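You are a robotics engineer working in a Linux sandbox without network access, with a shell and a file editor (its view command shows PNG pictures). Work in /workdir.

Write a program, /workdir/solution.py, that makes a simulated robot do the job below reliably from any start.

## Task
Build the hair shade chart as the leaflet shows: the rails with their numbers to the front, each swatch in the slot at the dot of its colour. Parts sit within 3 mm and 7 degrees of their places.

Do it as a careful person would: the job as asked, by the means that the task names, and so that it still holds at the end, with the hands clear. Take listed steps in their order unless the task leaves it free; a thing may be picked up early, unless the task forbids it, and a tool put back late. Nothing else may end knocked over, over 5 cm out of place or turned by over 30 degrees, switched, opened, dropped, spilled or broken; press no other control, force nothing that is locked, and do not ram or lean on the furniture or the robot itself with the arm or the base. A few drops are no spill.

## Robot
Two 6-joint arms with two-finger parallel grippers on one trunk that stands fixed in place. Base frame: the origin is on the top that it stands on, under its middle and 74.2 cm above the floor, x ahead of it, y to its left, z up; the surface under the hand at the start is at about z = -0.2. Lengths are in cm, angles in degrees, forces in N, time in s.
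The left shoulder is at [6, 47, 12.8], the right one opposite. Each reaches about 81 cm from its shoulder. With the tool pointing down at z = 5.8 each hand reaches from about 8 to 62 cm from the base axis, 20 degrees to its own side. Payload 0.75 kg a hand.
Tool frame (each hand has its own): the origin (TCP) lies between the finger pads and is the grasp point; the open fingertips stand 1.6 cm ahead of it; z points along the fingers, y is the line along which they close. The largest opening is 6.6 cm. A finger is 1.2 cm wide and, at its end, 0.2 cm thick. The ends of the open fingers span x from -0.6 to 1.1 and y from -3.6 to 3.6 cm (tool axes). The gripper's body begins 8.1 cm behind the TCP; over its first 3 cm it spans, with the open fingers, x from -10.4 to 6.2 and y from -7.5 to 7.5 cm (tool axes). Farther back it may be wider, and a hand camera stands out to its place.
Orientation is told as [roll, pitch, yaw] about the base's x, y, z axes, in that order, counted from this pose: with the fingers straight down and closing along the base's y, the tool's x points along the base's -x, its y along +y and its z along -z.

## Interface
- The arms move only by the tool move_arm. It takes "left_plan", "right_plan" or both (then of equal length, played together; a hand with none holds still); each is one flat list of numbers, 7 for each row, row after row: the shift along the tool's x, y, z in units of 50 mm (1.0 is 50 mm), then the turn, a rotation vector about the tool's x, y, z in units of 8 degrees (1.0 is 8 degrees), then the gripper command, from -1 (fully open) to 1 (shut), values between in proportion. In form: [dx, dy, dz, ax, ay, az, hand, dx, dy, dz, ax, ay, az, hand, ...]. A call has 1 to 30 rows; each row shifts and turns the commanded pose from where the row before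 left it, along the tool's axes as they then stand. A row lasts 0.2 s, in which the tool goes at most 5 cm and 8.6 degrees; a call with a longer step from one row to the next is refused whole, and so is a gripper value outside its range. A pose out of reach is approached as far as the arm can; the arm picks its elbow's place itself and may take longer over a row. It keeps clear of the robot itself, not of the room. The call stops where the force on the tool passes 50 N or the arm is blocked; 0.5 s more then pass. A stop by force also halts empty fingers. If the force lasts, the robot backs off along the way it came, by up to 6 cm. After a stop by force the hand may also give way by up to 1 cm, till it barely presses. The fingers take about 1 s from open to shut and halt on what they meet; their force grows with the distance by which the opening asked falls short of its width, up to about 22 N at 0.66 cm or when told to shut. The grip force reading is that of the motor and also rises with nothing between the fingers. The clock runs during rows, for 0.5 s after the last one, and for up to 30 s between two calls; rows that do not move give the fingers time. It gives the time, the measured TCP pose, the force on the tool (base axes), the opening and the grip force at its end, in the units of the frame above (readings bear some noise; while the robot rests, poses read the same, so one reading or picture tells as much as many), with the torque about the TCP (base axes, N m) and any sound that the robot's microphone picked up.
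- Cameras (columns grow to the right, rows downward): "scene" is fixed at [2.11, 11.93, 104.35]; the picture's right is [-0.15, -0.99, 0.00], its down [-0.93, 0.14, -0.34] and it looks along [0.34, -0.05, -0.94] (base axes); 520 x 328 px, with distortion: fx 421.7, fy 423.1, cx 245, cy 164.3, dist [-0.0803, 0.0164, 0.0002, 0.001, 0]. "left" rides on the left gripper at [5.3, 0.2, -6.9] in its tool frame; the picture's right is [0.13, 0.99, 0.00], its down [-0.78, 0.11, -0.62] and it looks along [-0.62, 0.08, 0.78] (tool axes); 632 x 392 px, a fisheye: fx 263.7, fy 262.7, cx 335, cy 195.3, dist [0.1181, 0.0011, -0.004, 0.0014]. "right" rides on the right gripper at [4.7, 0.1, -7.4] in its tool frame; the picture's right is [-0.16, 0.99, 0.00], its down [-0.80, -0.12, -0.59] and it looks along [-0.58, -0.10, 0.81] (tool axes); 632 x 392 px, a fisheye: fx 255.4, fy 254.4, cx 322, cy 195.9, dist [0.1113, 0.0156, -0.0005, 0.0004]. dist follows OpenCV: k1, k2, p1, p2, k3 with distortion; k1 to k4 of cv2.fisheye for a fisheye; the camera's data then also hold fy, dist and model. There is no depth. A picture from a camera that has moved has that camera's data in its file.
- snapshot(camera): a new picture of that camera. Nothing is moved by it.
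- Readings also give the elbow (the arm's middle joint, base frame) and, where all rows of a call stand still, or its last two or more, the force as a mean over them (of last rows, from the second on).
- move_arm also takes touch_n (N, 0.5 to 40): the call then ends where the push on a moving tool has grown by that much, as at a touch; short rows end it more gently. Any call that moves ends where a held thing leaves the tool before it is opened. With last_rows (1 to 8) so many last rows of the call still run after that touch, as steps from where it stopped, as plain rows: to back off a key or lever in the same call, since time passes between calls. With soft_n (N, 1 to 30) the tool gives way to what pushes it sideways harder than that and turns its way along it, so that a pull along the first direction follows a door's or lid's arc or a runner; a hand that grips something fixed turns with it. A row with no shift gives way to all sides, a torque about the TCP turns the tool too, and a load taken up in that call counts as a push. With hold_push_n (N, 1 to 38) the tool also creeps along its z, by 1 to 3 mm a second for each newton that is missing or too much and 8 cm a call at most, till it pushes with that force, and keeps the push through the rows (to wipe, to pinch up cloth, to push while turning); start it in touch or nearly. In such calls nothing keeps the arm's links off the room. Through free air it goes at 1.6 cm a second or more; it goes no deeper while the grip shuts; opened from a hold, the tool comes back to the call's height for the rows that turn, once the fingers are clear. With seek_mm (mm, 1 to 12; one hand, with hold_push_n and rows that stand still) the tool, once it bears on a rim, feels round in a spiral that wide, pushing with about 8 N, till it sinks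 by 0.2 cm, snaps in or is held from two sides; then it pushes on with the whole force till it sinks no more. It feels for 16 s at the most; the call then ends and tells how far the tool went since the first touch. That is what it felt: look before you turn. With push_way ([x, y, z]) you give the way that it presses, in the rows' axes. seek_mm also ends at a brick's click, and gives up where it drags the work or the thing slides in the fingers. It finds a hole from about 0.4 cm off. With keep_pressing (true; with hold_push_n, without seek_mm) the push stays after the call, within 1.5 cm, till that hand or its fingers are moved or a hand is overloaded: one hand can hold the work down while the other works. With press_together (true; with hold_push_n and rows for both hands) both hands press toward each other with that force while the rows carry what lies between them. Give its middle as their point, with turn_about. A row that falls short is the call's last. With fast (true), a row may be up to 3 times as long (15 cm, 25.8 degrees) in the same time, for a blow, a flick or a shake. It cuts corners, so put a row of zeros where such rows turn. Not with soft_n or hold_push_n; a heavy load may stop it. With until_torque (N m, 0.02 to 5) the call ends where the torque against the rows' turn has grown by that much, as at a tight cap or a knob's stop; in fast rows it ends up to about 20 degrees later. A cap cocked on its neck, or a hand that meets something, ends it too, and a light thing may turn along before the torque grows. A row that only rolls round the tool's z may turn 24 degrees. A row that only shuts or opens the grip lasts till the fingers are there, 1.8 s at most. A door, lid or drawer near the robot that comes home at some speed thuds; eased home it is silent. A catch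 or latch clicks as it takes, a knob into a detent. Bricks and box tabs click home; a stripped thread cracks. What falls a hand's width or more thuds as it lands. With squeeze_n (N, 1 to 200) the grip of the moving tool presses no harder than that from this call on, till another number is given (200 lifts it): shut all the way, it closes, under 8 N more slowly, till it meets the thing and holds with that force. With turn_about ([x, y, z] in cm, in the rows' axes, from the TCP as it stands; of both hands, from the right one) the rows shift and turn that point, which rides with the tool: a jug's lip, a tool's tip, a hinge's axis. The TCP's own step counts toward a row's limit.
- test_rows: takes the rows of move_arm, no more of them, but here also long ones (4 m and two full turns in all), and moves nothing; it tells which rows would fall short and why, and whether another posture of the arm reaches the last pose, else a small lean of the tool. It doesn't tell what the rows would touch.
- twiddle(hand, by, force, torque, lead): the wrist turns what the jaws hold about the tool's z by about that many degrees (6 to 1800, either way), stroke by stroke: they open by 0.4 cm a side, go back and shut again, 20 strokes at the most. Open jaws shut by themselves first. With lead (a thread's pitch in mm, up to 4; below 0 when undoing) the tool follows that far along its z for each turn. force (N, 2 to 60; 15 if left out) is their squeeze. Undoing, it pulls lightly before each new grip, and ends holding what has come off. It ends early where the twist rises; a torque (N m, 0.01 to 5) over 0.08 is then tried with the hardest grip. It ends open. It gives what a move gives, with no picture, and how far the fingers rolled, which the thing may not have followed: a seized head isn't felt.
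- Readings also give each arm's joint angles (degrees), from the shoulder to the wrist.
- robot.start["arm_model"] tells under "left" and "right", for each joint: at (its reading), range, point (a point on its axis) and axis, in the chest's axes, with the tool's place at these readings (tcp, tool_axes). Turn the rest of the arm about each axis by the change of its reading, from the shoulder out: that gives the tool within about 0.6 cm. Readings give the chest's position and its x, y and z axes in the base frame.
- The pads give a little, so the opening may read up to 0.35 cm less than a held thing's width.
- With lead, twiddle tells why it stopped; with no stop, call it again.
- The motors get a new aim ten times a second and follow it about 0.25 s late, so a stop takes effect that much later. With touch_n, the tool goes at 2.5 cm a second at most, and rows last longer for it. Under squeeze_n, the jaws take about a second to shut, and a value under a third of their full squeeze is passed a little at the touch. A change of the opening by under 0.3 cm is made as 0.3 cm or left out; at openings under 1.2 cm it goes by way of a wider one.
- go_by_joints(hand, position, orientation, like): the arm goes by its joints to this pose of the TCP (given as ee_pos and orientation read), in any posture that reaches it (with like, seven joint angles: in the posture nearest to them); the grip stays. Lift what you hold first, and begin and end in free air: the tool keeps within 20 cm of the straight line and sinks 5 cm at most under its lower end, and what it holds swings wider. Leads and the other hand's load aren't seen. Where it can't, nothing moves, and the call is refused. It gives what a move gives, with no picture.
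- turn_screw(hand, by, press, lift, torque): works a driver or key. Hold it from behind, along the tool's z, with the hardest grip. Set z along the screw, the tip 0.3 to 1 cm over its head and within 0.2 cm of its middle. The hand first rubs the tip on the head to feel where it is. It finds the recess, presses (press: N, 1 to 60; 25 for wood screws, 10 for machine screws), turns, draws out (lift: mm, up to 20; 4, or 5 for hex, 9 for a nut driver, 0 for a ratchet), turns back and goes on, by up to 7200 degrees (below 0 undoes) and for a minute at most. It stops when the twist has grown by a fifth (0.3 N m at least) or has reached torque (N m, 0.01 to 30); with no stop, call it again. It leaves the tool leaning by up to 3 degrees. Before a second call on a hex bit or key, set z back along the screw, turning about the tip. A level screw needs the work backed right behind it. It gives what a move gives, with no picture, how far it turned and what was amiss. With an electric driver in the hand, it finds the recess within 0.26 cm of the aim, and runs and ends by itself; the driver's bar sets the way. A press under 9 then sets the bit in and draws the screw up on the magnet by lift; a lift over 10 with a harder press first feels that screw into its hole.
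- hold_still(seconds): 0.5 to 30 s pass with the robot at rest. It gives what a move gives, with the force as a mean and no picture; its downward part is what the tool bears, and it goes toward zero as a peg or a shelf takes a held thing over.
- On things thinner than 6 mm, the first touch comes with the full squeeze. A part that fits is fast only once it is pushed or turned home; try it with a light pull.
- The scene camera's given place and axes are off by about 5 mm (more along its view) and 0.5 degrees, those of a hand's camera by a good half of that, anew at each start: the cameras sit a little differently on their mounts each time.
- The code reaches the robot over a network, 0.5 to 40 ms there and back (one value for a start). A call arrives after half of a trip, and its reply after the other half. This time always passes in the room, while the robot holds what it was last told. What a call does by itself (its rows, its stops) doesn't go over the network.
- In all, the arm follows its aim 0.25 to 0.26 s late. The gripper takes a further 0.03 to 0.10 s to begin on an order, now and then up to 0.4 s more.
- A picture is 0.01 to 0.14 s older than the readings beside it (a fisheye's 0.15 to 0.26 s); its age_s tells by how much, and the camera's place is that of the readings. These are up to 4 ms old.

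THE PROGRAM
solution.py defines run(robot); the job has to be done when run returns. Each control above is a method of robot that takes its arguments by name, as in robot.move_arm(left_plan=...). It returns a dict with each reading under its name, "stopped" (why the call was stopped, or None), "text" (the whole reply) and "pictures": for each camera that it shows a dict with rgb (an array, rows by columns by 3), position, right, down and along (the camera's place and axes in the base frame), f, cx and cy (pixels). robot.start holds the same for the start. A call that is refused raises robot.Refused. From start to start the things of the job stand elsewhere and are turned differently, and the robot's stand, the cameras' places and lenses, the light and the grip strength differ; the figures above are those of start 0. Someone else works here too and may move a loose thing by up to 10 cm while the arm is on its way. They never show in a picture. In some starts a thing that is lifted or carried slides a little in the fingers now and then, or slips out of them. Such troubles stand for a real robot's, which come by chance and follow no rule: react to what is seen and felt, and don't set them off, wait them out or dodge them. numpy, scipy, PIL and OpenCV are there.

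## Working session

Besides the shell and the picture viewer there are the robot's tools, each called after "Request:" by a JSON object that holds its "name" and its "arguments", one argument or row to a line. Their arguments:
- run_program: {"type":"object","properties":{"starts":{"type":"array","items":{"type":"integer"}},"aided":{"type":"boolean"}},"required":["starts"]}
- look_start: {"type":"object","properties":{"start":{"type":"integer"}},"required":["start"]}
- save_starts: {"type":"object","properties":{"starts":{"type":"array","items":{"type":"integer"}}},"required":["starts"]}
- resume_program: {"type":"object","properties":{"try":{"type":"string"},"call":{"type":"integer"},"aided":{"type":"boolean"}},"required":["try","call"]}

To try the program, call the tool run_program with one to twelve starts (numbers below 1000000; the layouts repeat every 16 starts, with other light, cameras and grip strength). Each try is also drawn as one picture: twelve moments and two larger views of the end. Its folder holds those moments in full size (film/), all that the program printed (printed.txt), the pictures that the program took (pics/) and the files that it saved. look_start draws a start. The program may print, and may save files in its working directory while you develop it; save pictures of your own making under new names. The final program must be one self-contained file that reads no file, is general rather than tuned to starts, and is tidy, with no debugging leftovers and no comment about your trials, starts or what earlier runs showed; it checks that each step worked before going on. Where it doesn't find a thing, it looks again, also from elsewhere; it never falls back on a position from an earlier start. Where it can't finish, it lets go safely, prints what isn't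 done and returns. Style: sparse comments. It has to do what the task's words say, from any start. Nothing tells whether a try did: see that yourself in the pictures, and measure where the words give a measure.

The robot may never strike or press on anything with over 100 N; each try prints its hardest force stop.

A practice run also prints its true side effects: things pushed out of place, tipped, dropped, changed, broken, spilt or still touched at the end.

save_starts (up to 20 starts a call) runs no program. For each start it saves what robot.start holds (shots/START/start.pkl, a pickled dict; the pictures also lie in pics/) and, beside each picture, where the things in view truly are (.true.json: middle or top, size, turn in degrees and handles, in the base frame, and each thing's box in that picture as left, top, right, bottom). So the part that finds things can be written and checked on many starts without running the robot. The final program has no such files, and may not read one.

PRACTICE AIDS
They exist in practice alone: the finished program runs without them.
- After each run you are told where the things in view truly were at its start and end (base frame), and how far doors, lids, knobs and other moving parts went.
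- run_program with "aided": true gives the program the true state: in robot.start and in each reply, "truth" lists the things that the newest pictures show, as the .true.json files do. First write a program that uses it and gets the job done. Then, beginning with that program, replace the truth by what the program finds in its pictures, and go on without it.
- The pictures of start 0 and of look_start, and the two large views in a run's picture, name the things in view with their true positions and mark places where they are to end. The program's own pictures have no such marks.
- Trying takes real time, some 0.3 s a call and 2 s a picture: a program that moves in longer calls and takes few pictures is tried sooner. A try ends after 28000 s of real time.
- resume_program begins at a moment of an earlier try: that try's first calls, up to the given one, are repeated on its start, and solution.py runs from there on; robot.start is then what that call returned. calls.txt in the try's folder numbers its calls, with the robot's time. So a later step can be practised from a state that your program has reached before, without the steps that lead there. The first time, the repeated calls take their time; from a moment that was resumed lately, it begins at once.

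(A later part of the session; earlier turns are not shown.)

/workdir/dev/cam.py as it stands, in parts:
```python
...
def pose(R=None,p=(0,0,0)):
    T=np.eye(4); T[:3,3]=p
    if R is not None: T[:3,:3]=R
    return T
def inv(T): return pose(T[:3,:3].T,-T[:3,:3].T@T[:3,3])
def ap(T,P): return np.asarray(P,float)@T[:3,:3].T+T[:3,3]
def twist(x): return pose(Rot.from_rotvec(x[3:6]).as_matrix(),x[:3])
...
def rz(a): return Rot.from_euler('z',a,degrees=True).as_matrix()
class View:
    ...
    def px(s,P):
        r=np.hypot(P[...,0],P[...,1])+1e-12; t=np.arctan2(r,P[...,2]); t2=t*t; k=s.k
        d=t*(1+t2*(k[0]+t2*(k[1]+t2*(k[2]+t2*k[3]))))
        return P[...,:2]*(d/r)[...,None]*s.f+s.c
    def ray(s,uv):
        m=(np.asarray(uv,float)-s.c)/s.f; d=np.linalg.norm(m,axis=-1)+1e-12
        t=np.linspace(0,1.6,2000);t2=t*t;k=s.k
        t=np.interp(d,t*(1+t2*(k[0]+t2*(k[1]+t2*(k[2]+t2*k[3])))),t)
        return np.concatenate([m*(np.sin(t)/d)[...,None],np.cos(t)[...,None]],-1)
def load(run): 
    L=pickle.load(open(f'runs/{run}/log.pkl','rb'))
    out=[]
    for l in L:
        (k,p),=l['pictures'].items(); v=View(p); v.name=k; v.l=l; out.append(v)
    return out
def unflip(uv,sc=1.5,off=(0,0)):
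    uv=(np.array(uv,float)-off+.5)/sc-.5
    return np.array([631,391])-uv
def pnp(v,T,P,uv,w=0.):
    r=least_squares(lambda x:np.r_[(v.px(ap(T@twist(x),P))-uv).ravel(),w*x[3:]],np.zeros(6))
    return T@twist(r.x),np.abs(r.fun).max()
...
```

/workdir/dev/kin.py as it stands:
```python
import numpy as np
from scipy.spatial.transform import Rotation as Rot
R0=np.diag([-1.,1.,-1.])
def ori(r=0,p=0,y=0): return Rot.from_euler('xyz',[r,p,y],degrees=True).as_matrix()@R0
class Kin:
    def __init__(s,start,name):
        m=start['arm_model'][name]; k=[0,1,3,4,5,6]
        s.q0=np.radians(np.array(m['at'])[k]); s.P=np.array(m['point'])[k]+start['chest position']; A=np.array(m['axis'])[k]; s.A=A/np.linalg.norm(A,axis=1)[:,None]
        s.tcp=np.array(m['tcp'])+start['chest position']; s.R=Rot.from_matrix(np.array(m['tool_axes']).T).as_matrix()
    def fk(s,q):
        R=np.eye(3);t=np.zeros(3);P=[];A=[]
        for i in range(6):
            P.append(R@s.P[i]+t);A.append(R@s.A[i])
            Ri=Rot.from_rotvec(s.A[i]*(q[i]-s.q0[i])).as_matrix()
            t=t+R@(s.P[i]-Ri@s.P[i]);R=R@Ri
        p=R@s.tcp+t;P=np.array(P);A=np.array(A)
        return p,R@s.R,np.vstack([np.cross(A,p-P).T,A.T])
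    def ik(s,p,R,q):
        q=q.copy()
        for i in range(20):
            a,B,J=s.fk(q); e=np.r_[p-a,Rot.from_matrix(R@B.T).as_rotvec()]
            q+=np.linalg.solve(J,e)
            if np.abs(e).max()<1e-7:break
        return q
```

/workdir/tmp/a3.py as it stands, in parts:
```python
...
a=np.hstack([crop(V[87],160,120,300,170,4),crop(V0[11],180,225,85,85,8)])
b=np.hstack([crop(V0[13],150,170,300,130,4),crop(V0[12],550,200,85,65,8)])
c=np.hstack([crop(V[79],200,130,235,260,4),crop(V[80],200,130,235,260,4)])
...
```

View /workdir/tmp/v.png

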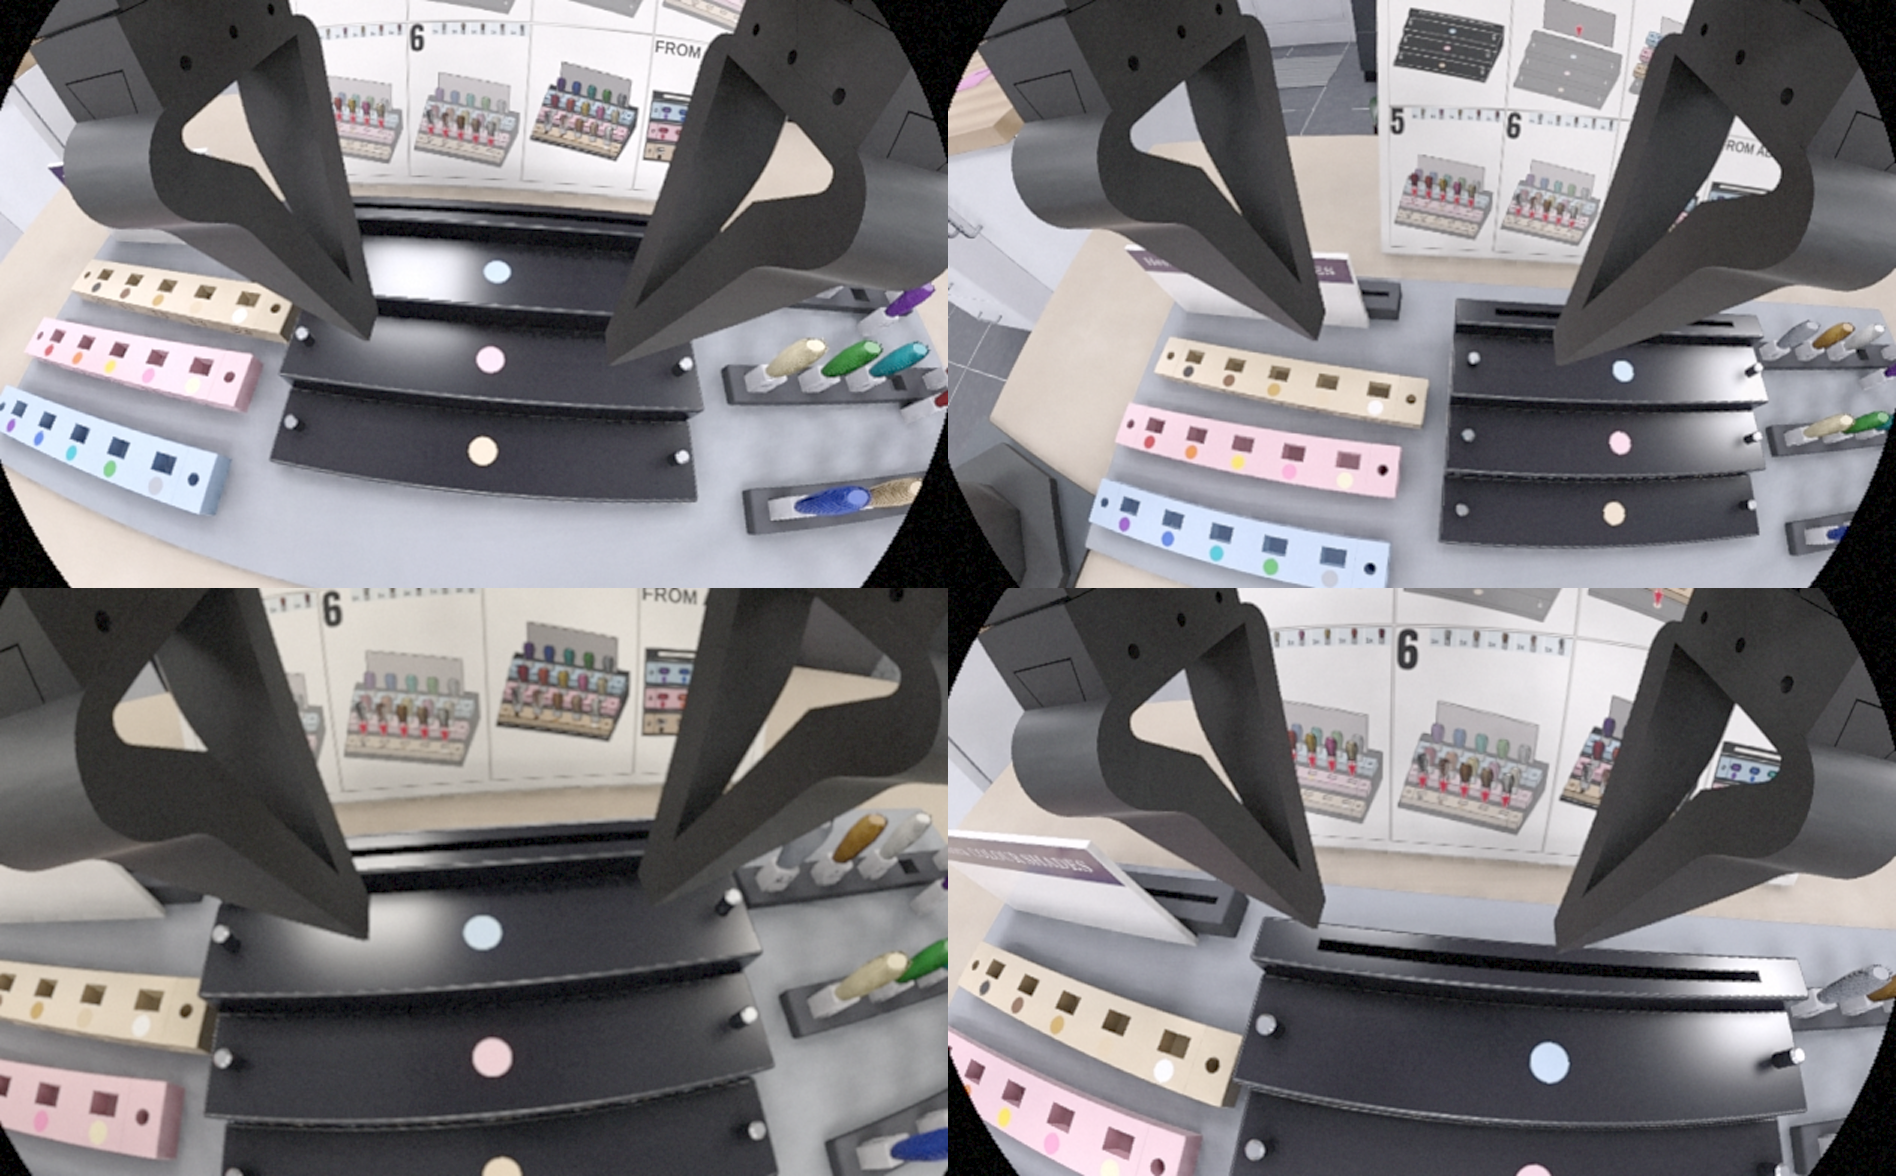

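```bash
cd /workdir && sed -i 's/crop(V0\[12\],550/crop(V0[12],540/' tmp/a3.py && python3 tmp/a3.py >/dev/null
```

```text
(no output)
```

View /workdir/tmp/v.png

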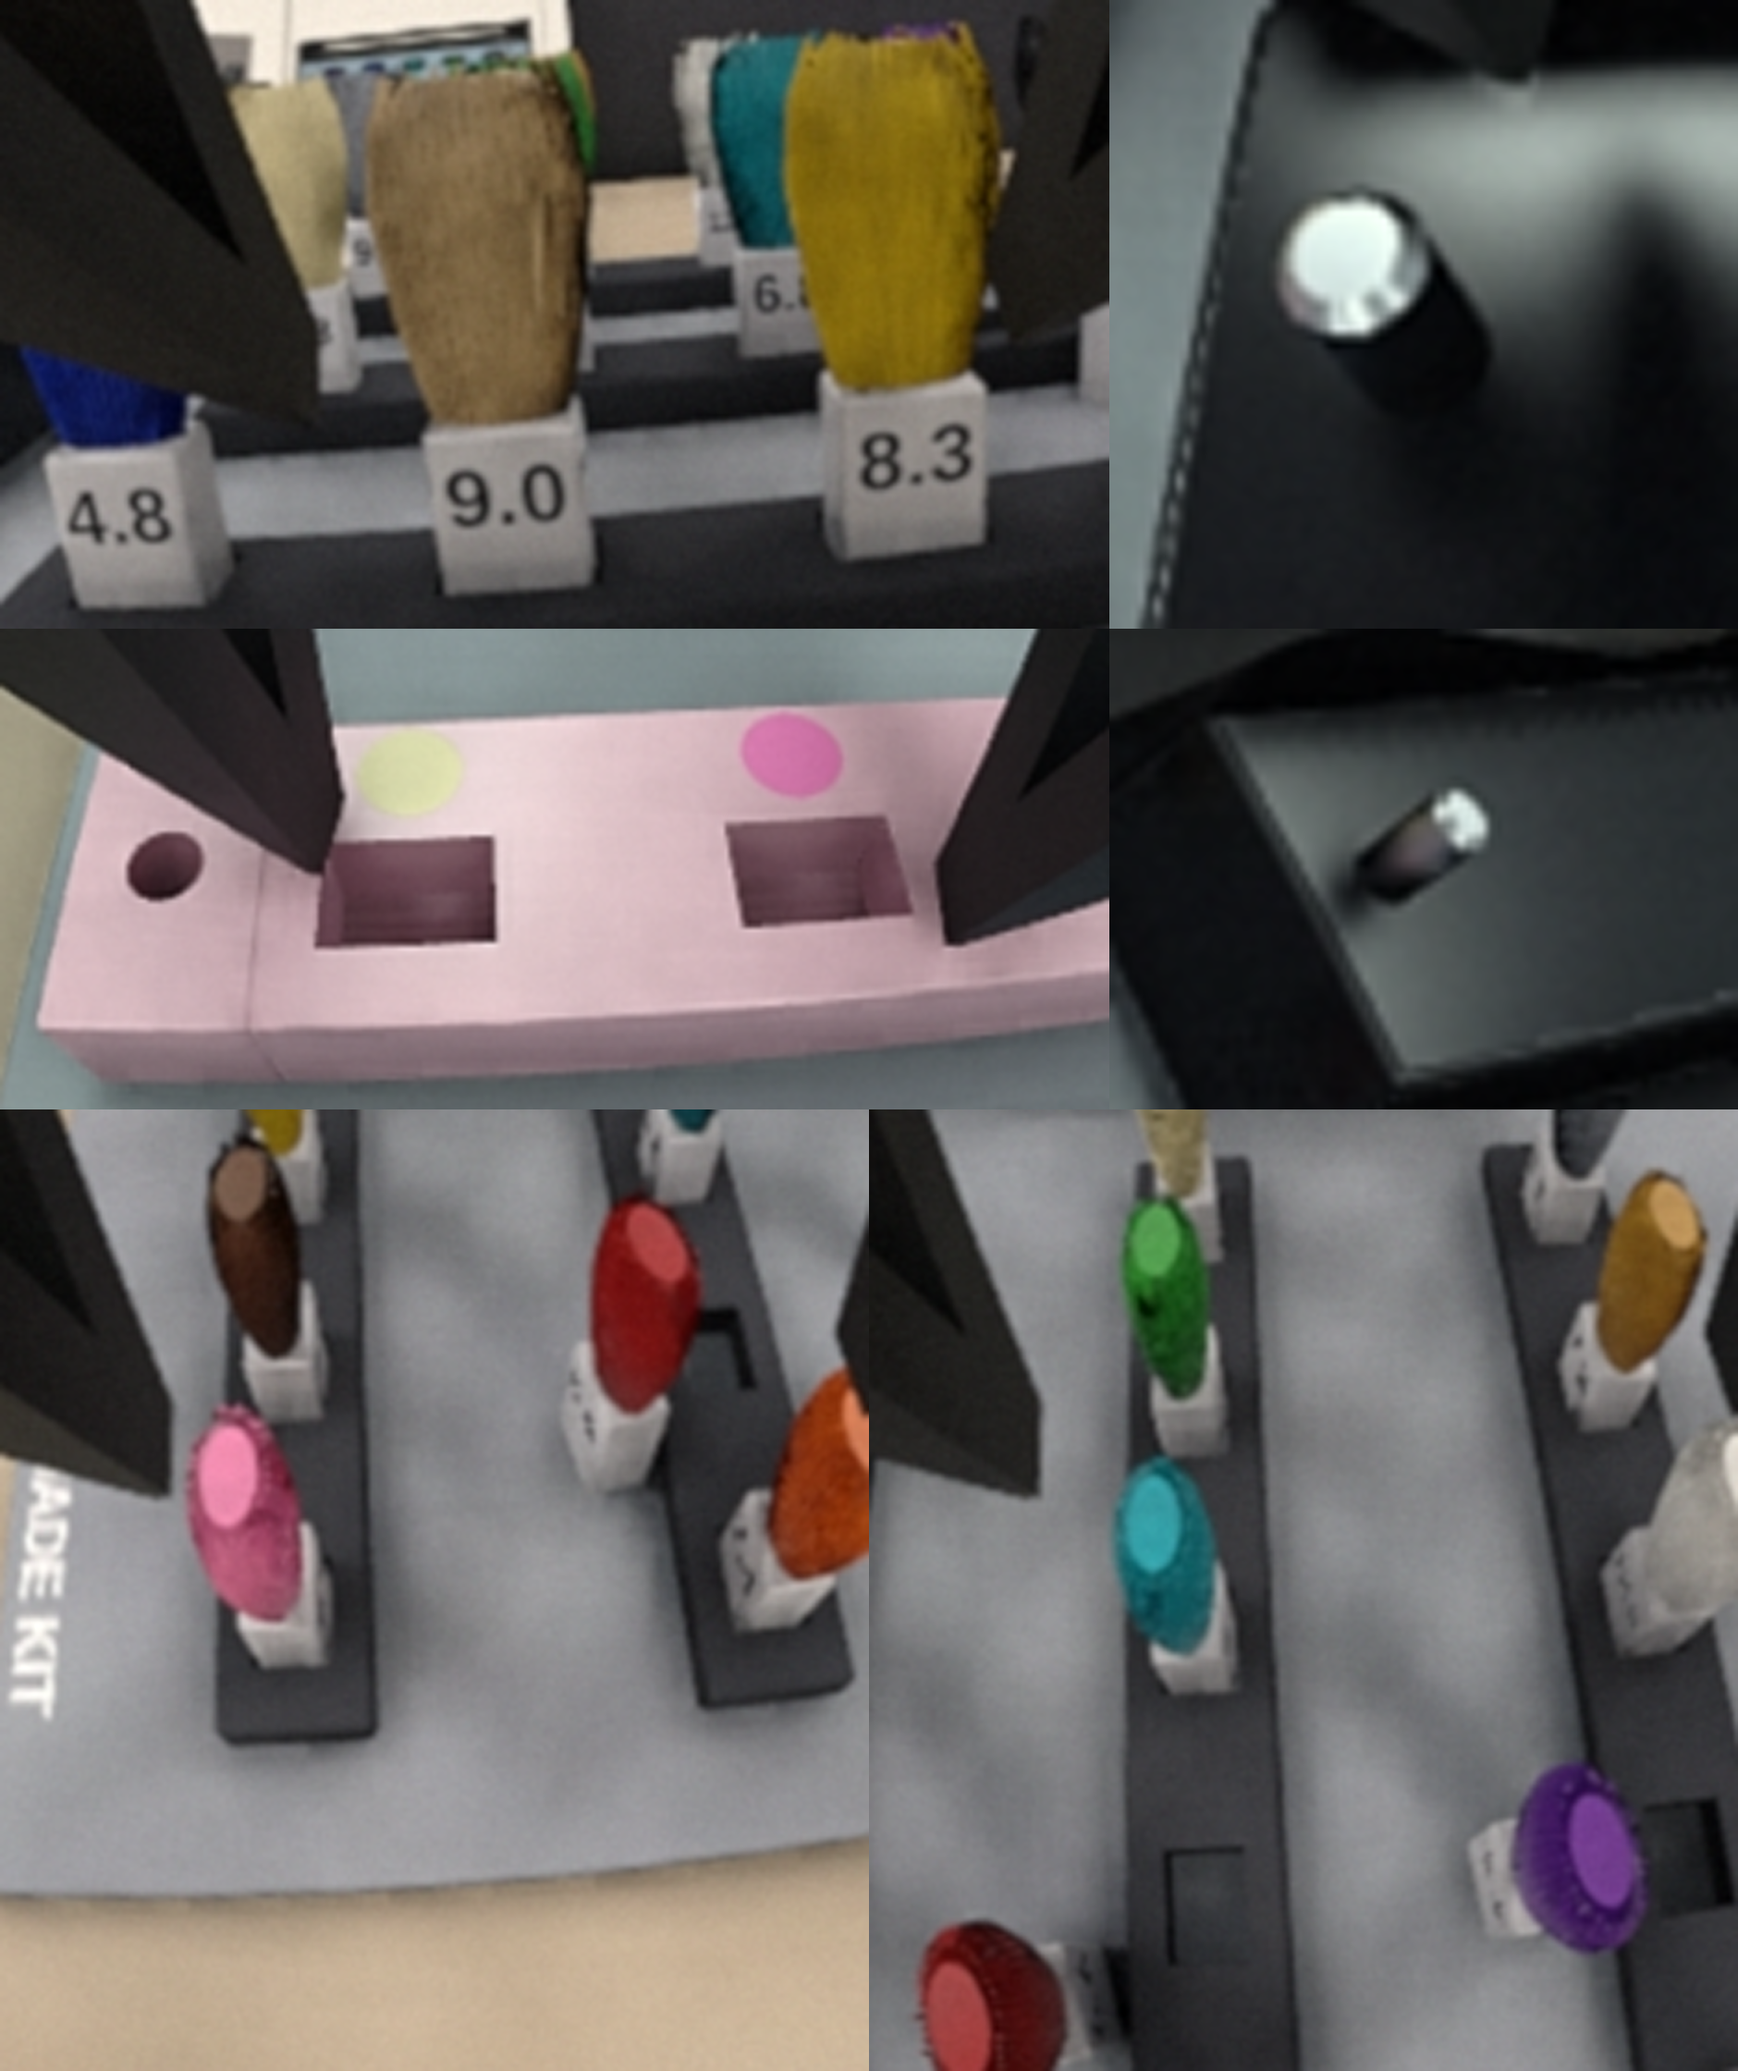

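```bash
cd /workdir && cat > tmp/a4.py <<'E'
import sys; sys.path.insert(0,'dev')
from cam import *
from kin import ori
V=load('004_start14'); print([(i,v.l['tag']) for i,v in enumerate(V)][-10:])
def g(im): return (255*(im/255.)**.55).astype(np.uint8)
im=[g(cv2.resize(v.rgb[::-1,::-1,::-1][:290],None,fx=1.5,fy=1.5,interpolation=cv2.INTER_CUBIC)) for v in (V[-9],V[-6],V[-3],V[-1])]
z=[g(cv2.resize(v.rgb[::-1,::-1,::-1][195:270,x:x+79],None,fx=6,fy=6,interpolation=cv2.INTER_CUBIC)) for v,x in ((V[-9],165),(V[-9],345),(V[-3],255),(V[-1],255))]
cv2.imwrite('tmp/v.png',np.vstack([np.hstack(im[:2]),np.hstack(im[2:]),np.hstack(z)]))
v=V[-1]; r=v.l['read']; print(inv(pose(ori(*r['right_orientation']),r['right_ee_pos']))@v.T)
E
python3 tmp/a4.py
```

```text
[(82, '-11,-26,5,0'), (83, '-11,-26,14,0'), (84, 'g-0.5'), (85, 'g-0.2'), (86, 'g0'), (87, 'g0.2'), (88, 'g0.4'), (89, 'g0.6'), (90, 'g0.8'), (91, 'g1')]
[[-0.116 -0.85  -0.515  4.676]
 [ 0.992 -0.078 -0.095  0.044]
 [ 0.04  -0.522  0.852 -6.897]
 [ 0.     0.     0.     1.   ]]
```

View /workdir/tmp/v.png

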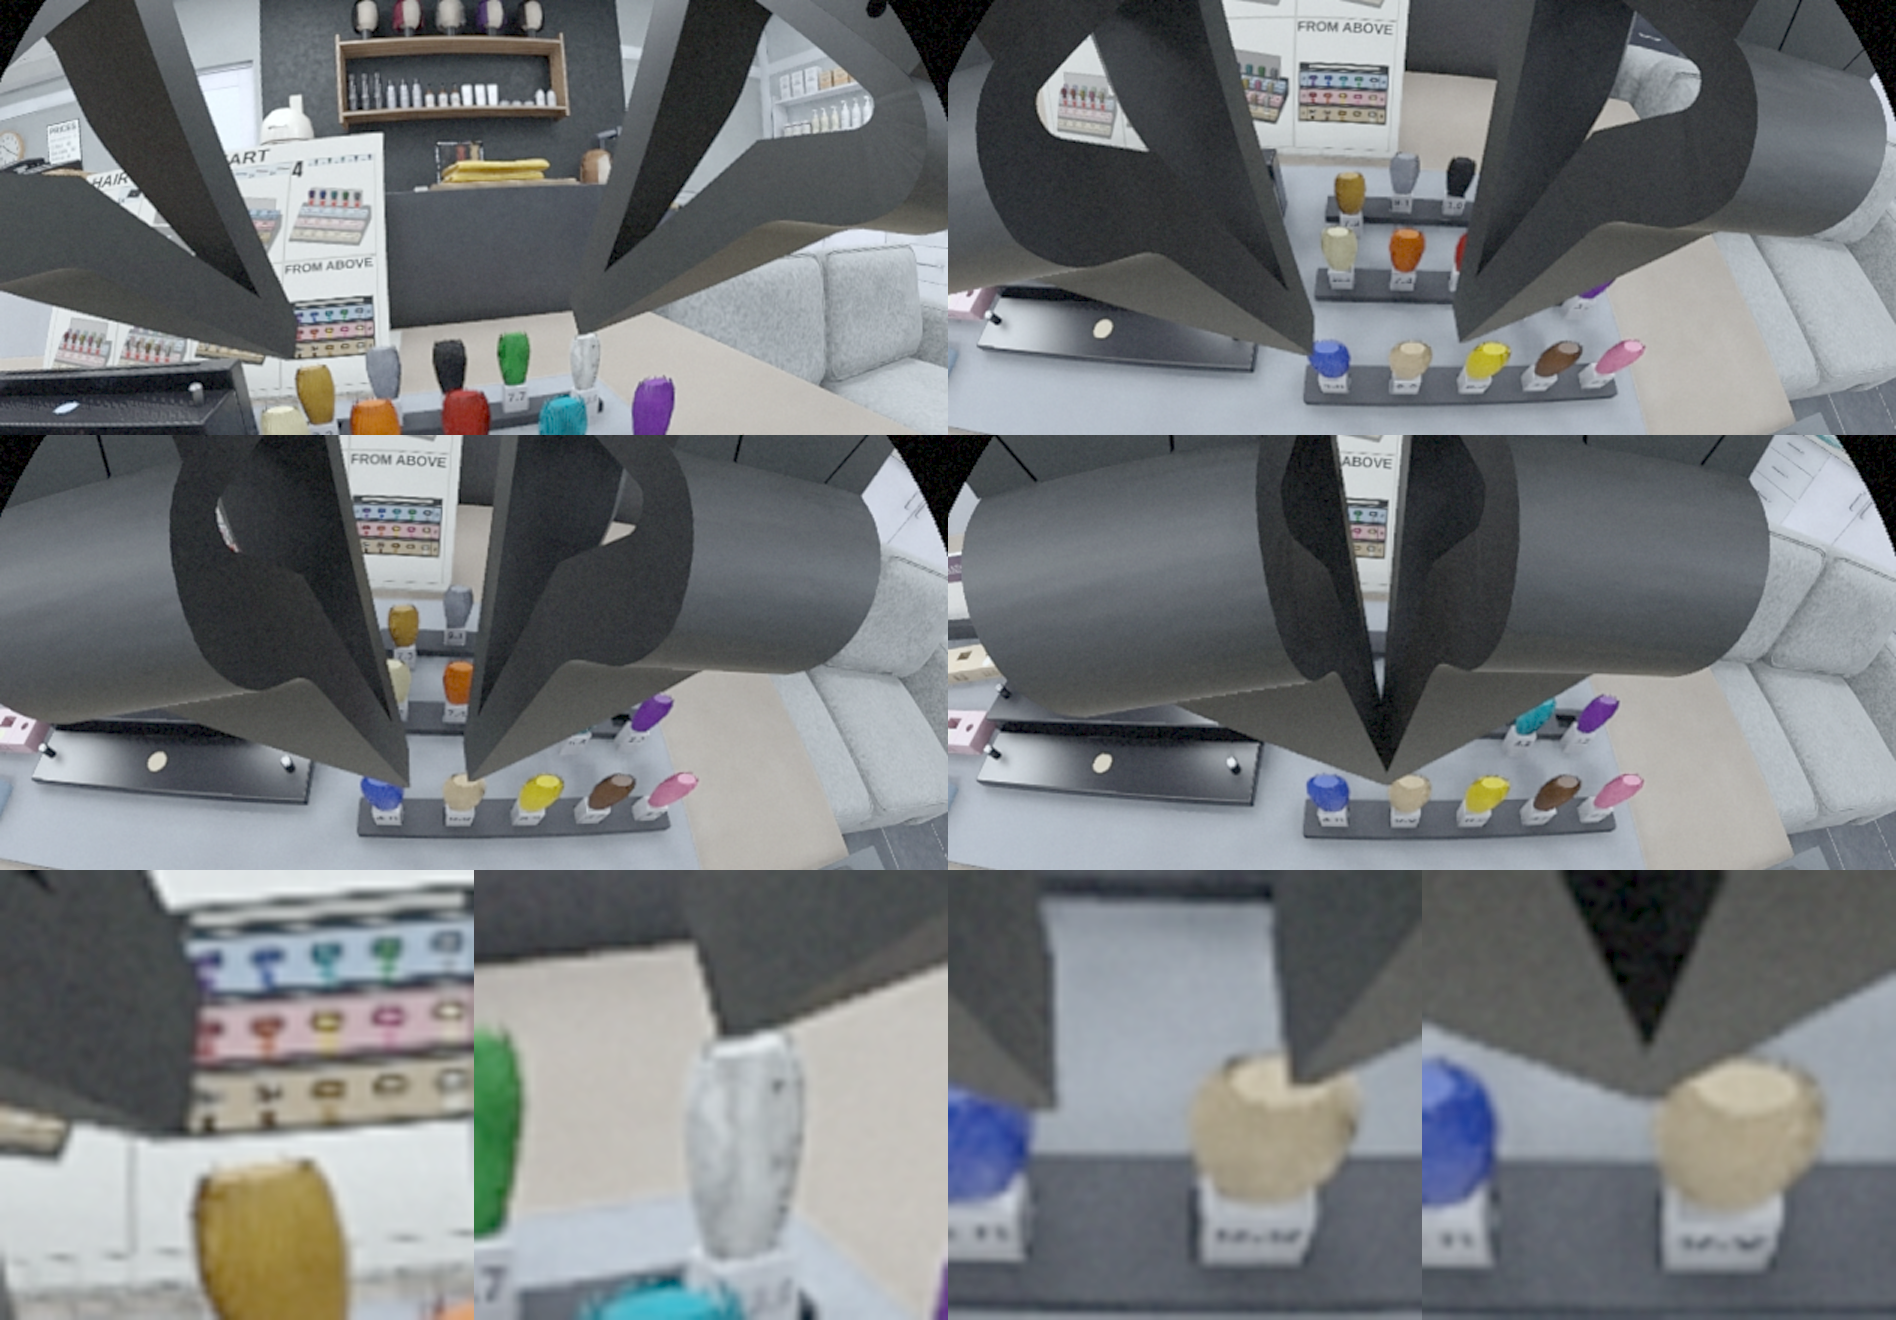

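```bash
cd /workdir && cat > tmp/a5.py <<'E'
import sys; sys.path.insert(0,'dev')
from cam import *
from kin import ori
V=load('004_start14'); v=V[-1]; r=v.l['read']; X=inv(pose(ori(*r['right_orientation']),r['right_ee_pos']))@v.T
O=dict(A=((0,0),6.6),B=((948,0),3.3),C=((0,435),1.3),D=((948,435),0))
def tri(name,sg,**d):
    f=lambda p:np.concatenate([v.px(ap(inv(X),p+[0,sg*O[k][1]/2,0]))-unflip(u,off=O[k][0]) for k,u in d.items()])
    r=least_squares(f,np.zeros(3)); print(name,r.x,np.abs(r.fun).max())
tri('tipnear',-1,A=(579,333),B=(1459,342),C=(468,780),D=(1387,783))
tri('tipnear L',1,A=(294,358),B=(1312,355),C=(409,787))
tri('tipfar',-1,A=(573,311),B=(1455,312),C=(464,745))
tri('tipfar L',1,A=(298,322),B=(1314,318),C=(409,748))
tri('kink',-1,A=(795,221),B=(1622,222),C=(568,660),D=(1437,664))
tri('kink L',1,A=(62,268),B=(1150,252),C=(305,678),D=(1325,673))
tri('bump',-1,B=(1690,224),C=(610,665),D=(1462,669))
tri('bumpx',-1,B=(1757,110),C=(693,535),D=(1519,535))
tri('outer junction',-1,C=(700,673),D=(1600,675))
tri('outer bump',-1,B=(1887,130),C=(880,560),D=(1770,560))
tri('outer bump low',-1,B=(1790,234),C=(790,672),D=(1680,675))
tri('hole tip',-1,A=(605,270),B=(1478,280),C=(480,712),D=(1384,708))
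def onplane(name,k,u,sg,y0):
    d=X[:3,:3]@v.ray(unflip(u,off=O[k][0])); y=sg*O[k][1]/2+y0; print(name,X[:3,3]+d*(y-X[1,3])/d[1])
for u in ((600,170),(628,0)): onplane('far edge',"A",u,-1,-.15)
for u in ((240,170),(172,0)): onplane('far edge L',"A",u,1,.15)
for u in ((870,215),(915,170),(925,110),(890,40),(830,0)): onplane('bump',"A",u,-1,-.3)
E
python3 tmp/a5.py
```

```text
tipnear [ 1.263 -0.082  1.362] 0.6073608342223622
tipnear L [ 1.28  -0.047  1.369] 0.8123237077344356
tipfar [ 0.526 -0.094  1.311] 3.596384876095186
tipfar L [ 0.388 -0.105  1.265] 0.6025753280131028
kink [ 2.727 -0.472 -4.494] 1.656469703775997
kink L [ 2.537  0.435 -4.279] 1.3089523229439237
bump [ 3.296 -0.452 -5.143] 3.1102670036236475
bumpx [ 3.043 -0.712 -5.906] 4.673358960382075
outer junction [ 2.425 -2.364 -3.816] 0.08933641541210591
outer bump [ 2.966 -2.597 -5.876] 5.844484589832973
outer bump low [ 2.995 -2.67  -4.552] 3.951603432255041
hole tip [ 0.771 -0.197 -0.693] 4.905748817833569
far edge [-0.759 -3.45  -1.901]
far edge [-1.748 -3.45  -4.871]
far edge L [-1.097  3.45  -2.183]
far edge L [-1.383  3.45  -5.297]
bump [ 3.29  -3.6   -5.236]
bump [ 3.27  -3.6   -5.752]
bump [ 2.993 -3.6   -6.108]
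bump [ 2.384 -3.6   -6.33 ]
bump [ 1.647 -3.6   -6.314]
```

```bash
cd /workdir && mkdir -p src && cat > src/10_geometry.py <<'E'
"""Builds the hair shade chart: the header sign, the three rails, then the swatches from the back row to the front.

The arms' readings are too coarse for the fits, so the hand cameras match edge models of all the parts, and one
Kalman filter keeps the parts' poses together with the errors of the arms. Lengths are in cm.
"""
import time

import cv2
import numpy as np
from scipy.ndimage import gaussian_filter1d, maximum_filter
from scipy.optimize import linear_sum_assignment
from scipy.spatial import ConvexHull
from scipy.spatial.transform import Rotation

DEG = np.pi / 180
EX, EY, EZ = np.eye(3)


# ---------------------------------------------------------------- poses

def pose(R=None, p=(0, 0, 0)):
    T = np.eye(4)
    T[:3, 3] = p
    if R is not None:
        T[:3, :3] = R
    return T


def shift(p):
    return pose(None, p)


def turn(axis, degrees):
    return pose(Rotation.from_rotvec(np.asarray(axis) * degrees * DEG).as_matrix())


def inv(T):
    return pose(T[:3, :3].T, -T[:3, :3].T @ T[:3, 3])


def apply(T, P):
    return np.asarray(P, float) @ T[:3, :3].T + T[:3, 3]


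def from_twist(x):
    return pose(Rotation.from_rotvec(x[3:]).as_matrix(), x[:3])


def to_twist(T):
    return np.r_[T[:3, 3], Rotation.from_matrix(T[:3, :3]).as_rotvec()]


def adjoint(T):
    R, A = T[:3, :3], np.zeros((6, 6))
    A[:3, :3] = A[3:, 3:] = R
    A[:3, 3:] = np.cross(T[:3, 3], R.T).T
    return A


def unit(v):
    return v / (np.linalg.norm(v, axis=-1, keepdims=True) + 1e-12)


def yaw_of(T):
    return np.arctan2(-T[0, 1], T[1, 1]) / DEG


def tilt_of(T):
    return np.arccos(np.clip(T[2, 2], -1, 1)) / DEG


E
cat > tmp/a6.py <<'E'
import sys; sys.path.insert(0,'dev')
from cam import *
from kin import ori
V=load('004_start4'); s=23.5/25.3
def g(im): return (255*(im/255.)**.7).astype(np.uint8)
im=[g(cv2.resize(v.rgb[::-1,::-1,::-1],None,fx=1.5,fy=1.5,interpolation=cv2.INTER_CUBIC)) for v in (V[71],V[77],V[10],V[16])]
cv2.imwrite('tmp/v.png',np.vstack([np.hstack(im[:2]),np.hstack(im[2:])]))
E
python3 tmp/a6.py
```

```text
(no output)
```

View /workdir/tmp/v.png

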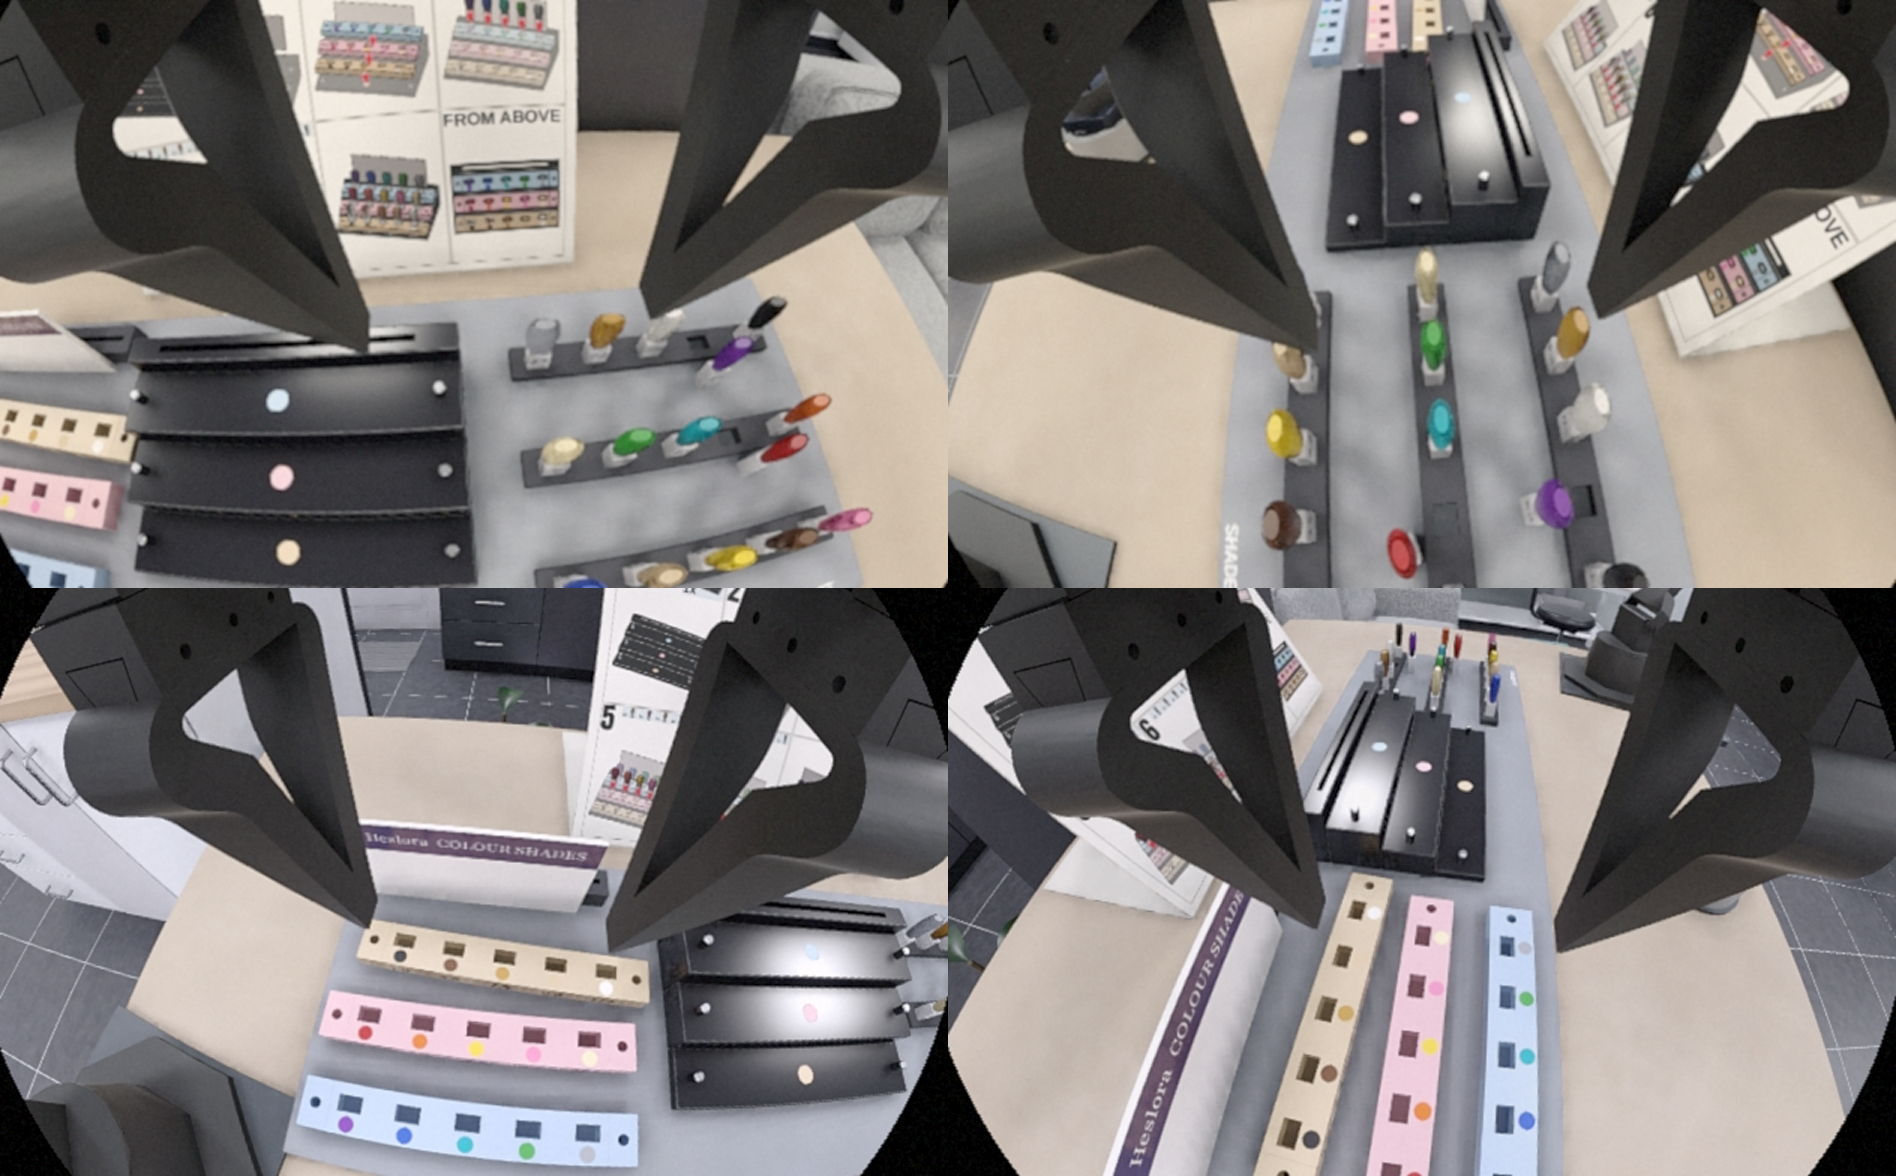

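```bash
cd /workdir && cat > tmp/a7.py <<'E'
import sys; sys.path.insert(0,'dev')
from cam import *
V=load('004_start4'); s=23.5/25.3; S=pose(rz(9.04),[32.22,-1.02,.3])
def pt(k):
    sg=1 if k[-1]=='l' else -1
    if k[0]=='b': return np.array([7.55 if k[1]=='f' else 9.55,sg*12.92,6.8])*s
    i=int(k[1]); x=(i-1)*5; z=1.2+2*i
    return np.array({'d':[x,0,z],'p':[x,sg*11.55,z+1.3],'s':[x-2.45,sg*12.92,z]}[k[0]])*s
def hit(v,T,uv,z,o):
    C=inv(T); d=v.ray(unflip(uv,off=o))@C[:3,:3].T; return (C[:3,3]+d*((z*s-C[2,3])/d[:,2])[:,None])/s
def loc(v,o,**d):
    T,e=pnp(v,inv(v.T)@S,[pt(k) for k in d],unflip(list(d.values()),off=o)); print('err',e); return T
v=V[71];o=(0,0);T=loc(v,o,d0=(288,552),d1=(281,477),d2=(277,400),p0r=(452,550),p1r=(445,470),p2r=(439,386),p0l=(142,539),p1l=(136,468),p2l=(135,396),bbr=(458,323),bbl=(139,338))
print(hit(v,T,[(522,484),(520,451),(510,377),(509,349),(764,347),(535,571),(823,508),(698,343),(730,437)],1,o)); print(hit(v,T,[(750,281),(862,585),(500,298)],0,o))
print(hit(v,T,[(567,447),(546,322),(820,400),(858,517)],7.1,o))
v=V[16];o=(948,588);T=loc(v,o,d0=(1465,786),d1=(1423,766),d2=(1379,746),p0l=(1463,853),p1l=(1411,831),p2l=(1355,811),p0r=(1467,729),p1r=(1434,714))
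print(hit(v,T,[(1572,1170),(1555,900)],0,o))
v=V[5];o=(948,0);T=loc(v,o,d0=(1613,514),d1=(1620,442),d2=(1623,370),p0l=(1462,510),p1l=(1468,435),p2l=(1473,357),p0r=(1752,504),p1r=(1757,437),p2r=(1757,369),s0l=(1440,540),s0r=(1759,534),bbl=(1456,299))
print(hit(v,T,[(1087,545),(1188,312),(1440,286),(1397,320)],0,o)); print(hit(v,T,[(1401,283),(1398,303),(1388,294)],2,o))
# swatch seen from the front
v=V[87]; k=1880/1762/4
def U(p): return np.array([631,391])-((np.array(p,float)+.5)*k-.5+[160,120])
W=pose(rz(9),[28.1,-24,.3])
def f(x):
    w,t,h=x[6:9]; T=inv(v.T)@W@twist(x[:6]); P=[];uv=[]
    for y,c in((4.8,[(47,460),(178,450),(206,613),(80,616)]),(0,[(431,436),(577,421),(598,594),(449,603)]),(-4.8,[(846,398),(998,387),(999,550),(859,568)])):
        P+=[[-t,y+w,h],[-t,y-w,h],[-t,y-w,x[9]],[-t,y+w,x[9]]];uv+=c
    P+=[[t,4.8-w,h],[t,4.8-w,x[9]],[t,-4.8+w,h],[t,-4.8+w,x[9]],[0,0,7.1],[0,-4.8,7.1]];uv+=[(208,428),(236,567),(833,377),(837,525),(475,72),(895,35)]
    return np.r_[(v.px(ap(T,np.array(P)*s))-U(uv)).ravel()]
r=least_squares(f,np.r_[np.zeros(6),.8,.5,3,1]); print(r.x,np.abs(r.fun).max()); C=inv(inv(v.T)@W@twist(r.x[:6]))
d=v.ray(U([(385,85),(372,135),(380,230),(405,330),(440,425),(570,62),(597,150),(598,230),(592,330),(582,405),(815,40),(797,110),(803,220),(825,320),(848,385),(982,28),(1015,130),(1008,220),(995,310),(985,375)]))@C[:3,:3].T
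print(((C[:3,3]-d*(C[0,3]/d[:,0])[:,None])/s)[:,1:].reshape(4,10))
E
python3 tmp/a7.py
```

```text
err 1.3992474835951043
[[ -0.771 -16.583   1.   ]
 [  1.632 -16.711   1.   ]
 [  7.547 -16.607   1.   ]
 [ 10.004 -16.792   1.   ]
 [  7.523 -39.402   1.   ]
 [ -6.766 -16.795   1.   ]
 [ -6.785 -39.469   1.   ]
 [  8.767 -33.051   1.   ]
 [  0.36  -33.136   1.   ]]
[[ 15.216 -41.931   0.   ]
 [-13.584 -41.869  -0.   ]
 [ 15.655 -16.625   0.   ]]
[[  0.173 -19.01    7.1  ]
 [  8.828 -19.026   7.1  ]
 [  0.354 -37.514   7.1  ]
 [ -7.853 -37.16    7.1  ]]
err 2.1477553479525113
[[-14.304  36.613   0.   ]
 [-14.512  13.854   0.   ]]
err 1.2735280996277538
[[-14.045  42.753   0.   ]
 [  9.741  40.398   0.   ]
 [ 14.917  14.413  -0.   ]
 [ 10.837  18.195   0.   ]]
[[13.717 18.014  2.   ]
 [11.555 18.034  2.   ]
 [12.432 19.068  2.   ]]
[ 0.472 -1.238  0.171  0.007  0.057 -0.071  0.865  0.593  3.045  0.979] 1.4038458629817683
[[ 1.024  7.042  1.235  6.487  1.263  5.385  1.108  4.186  0.832  3.001]
 [-1.103  7.098 -1.317  6.077 -1.247  5.163 -1.072  4.002 -0.872  3.111]
 [-3.892  7.12  -3.623  6.34  -3.603  5.072 -3.789  3.873 -4.023  3.058]
 [-5.876  7.132 -6.205  5.918 -6.065  4.862 -5.862  3.793 -5.715  3.003]]
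```

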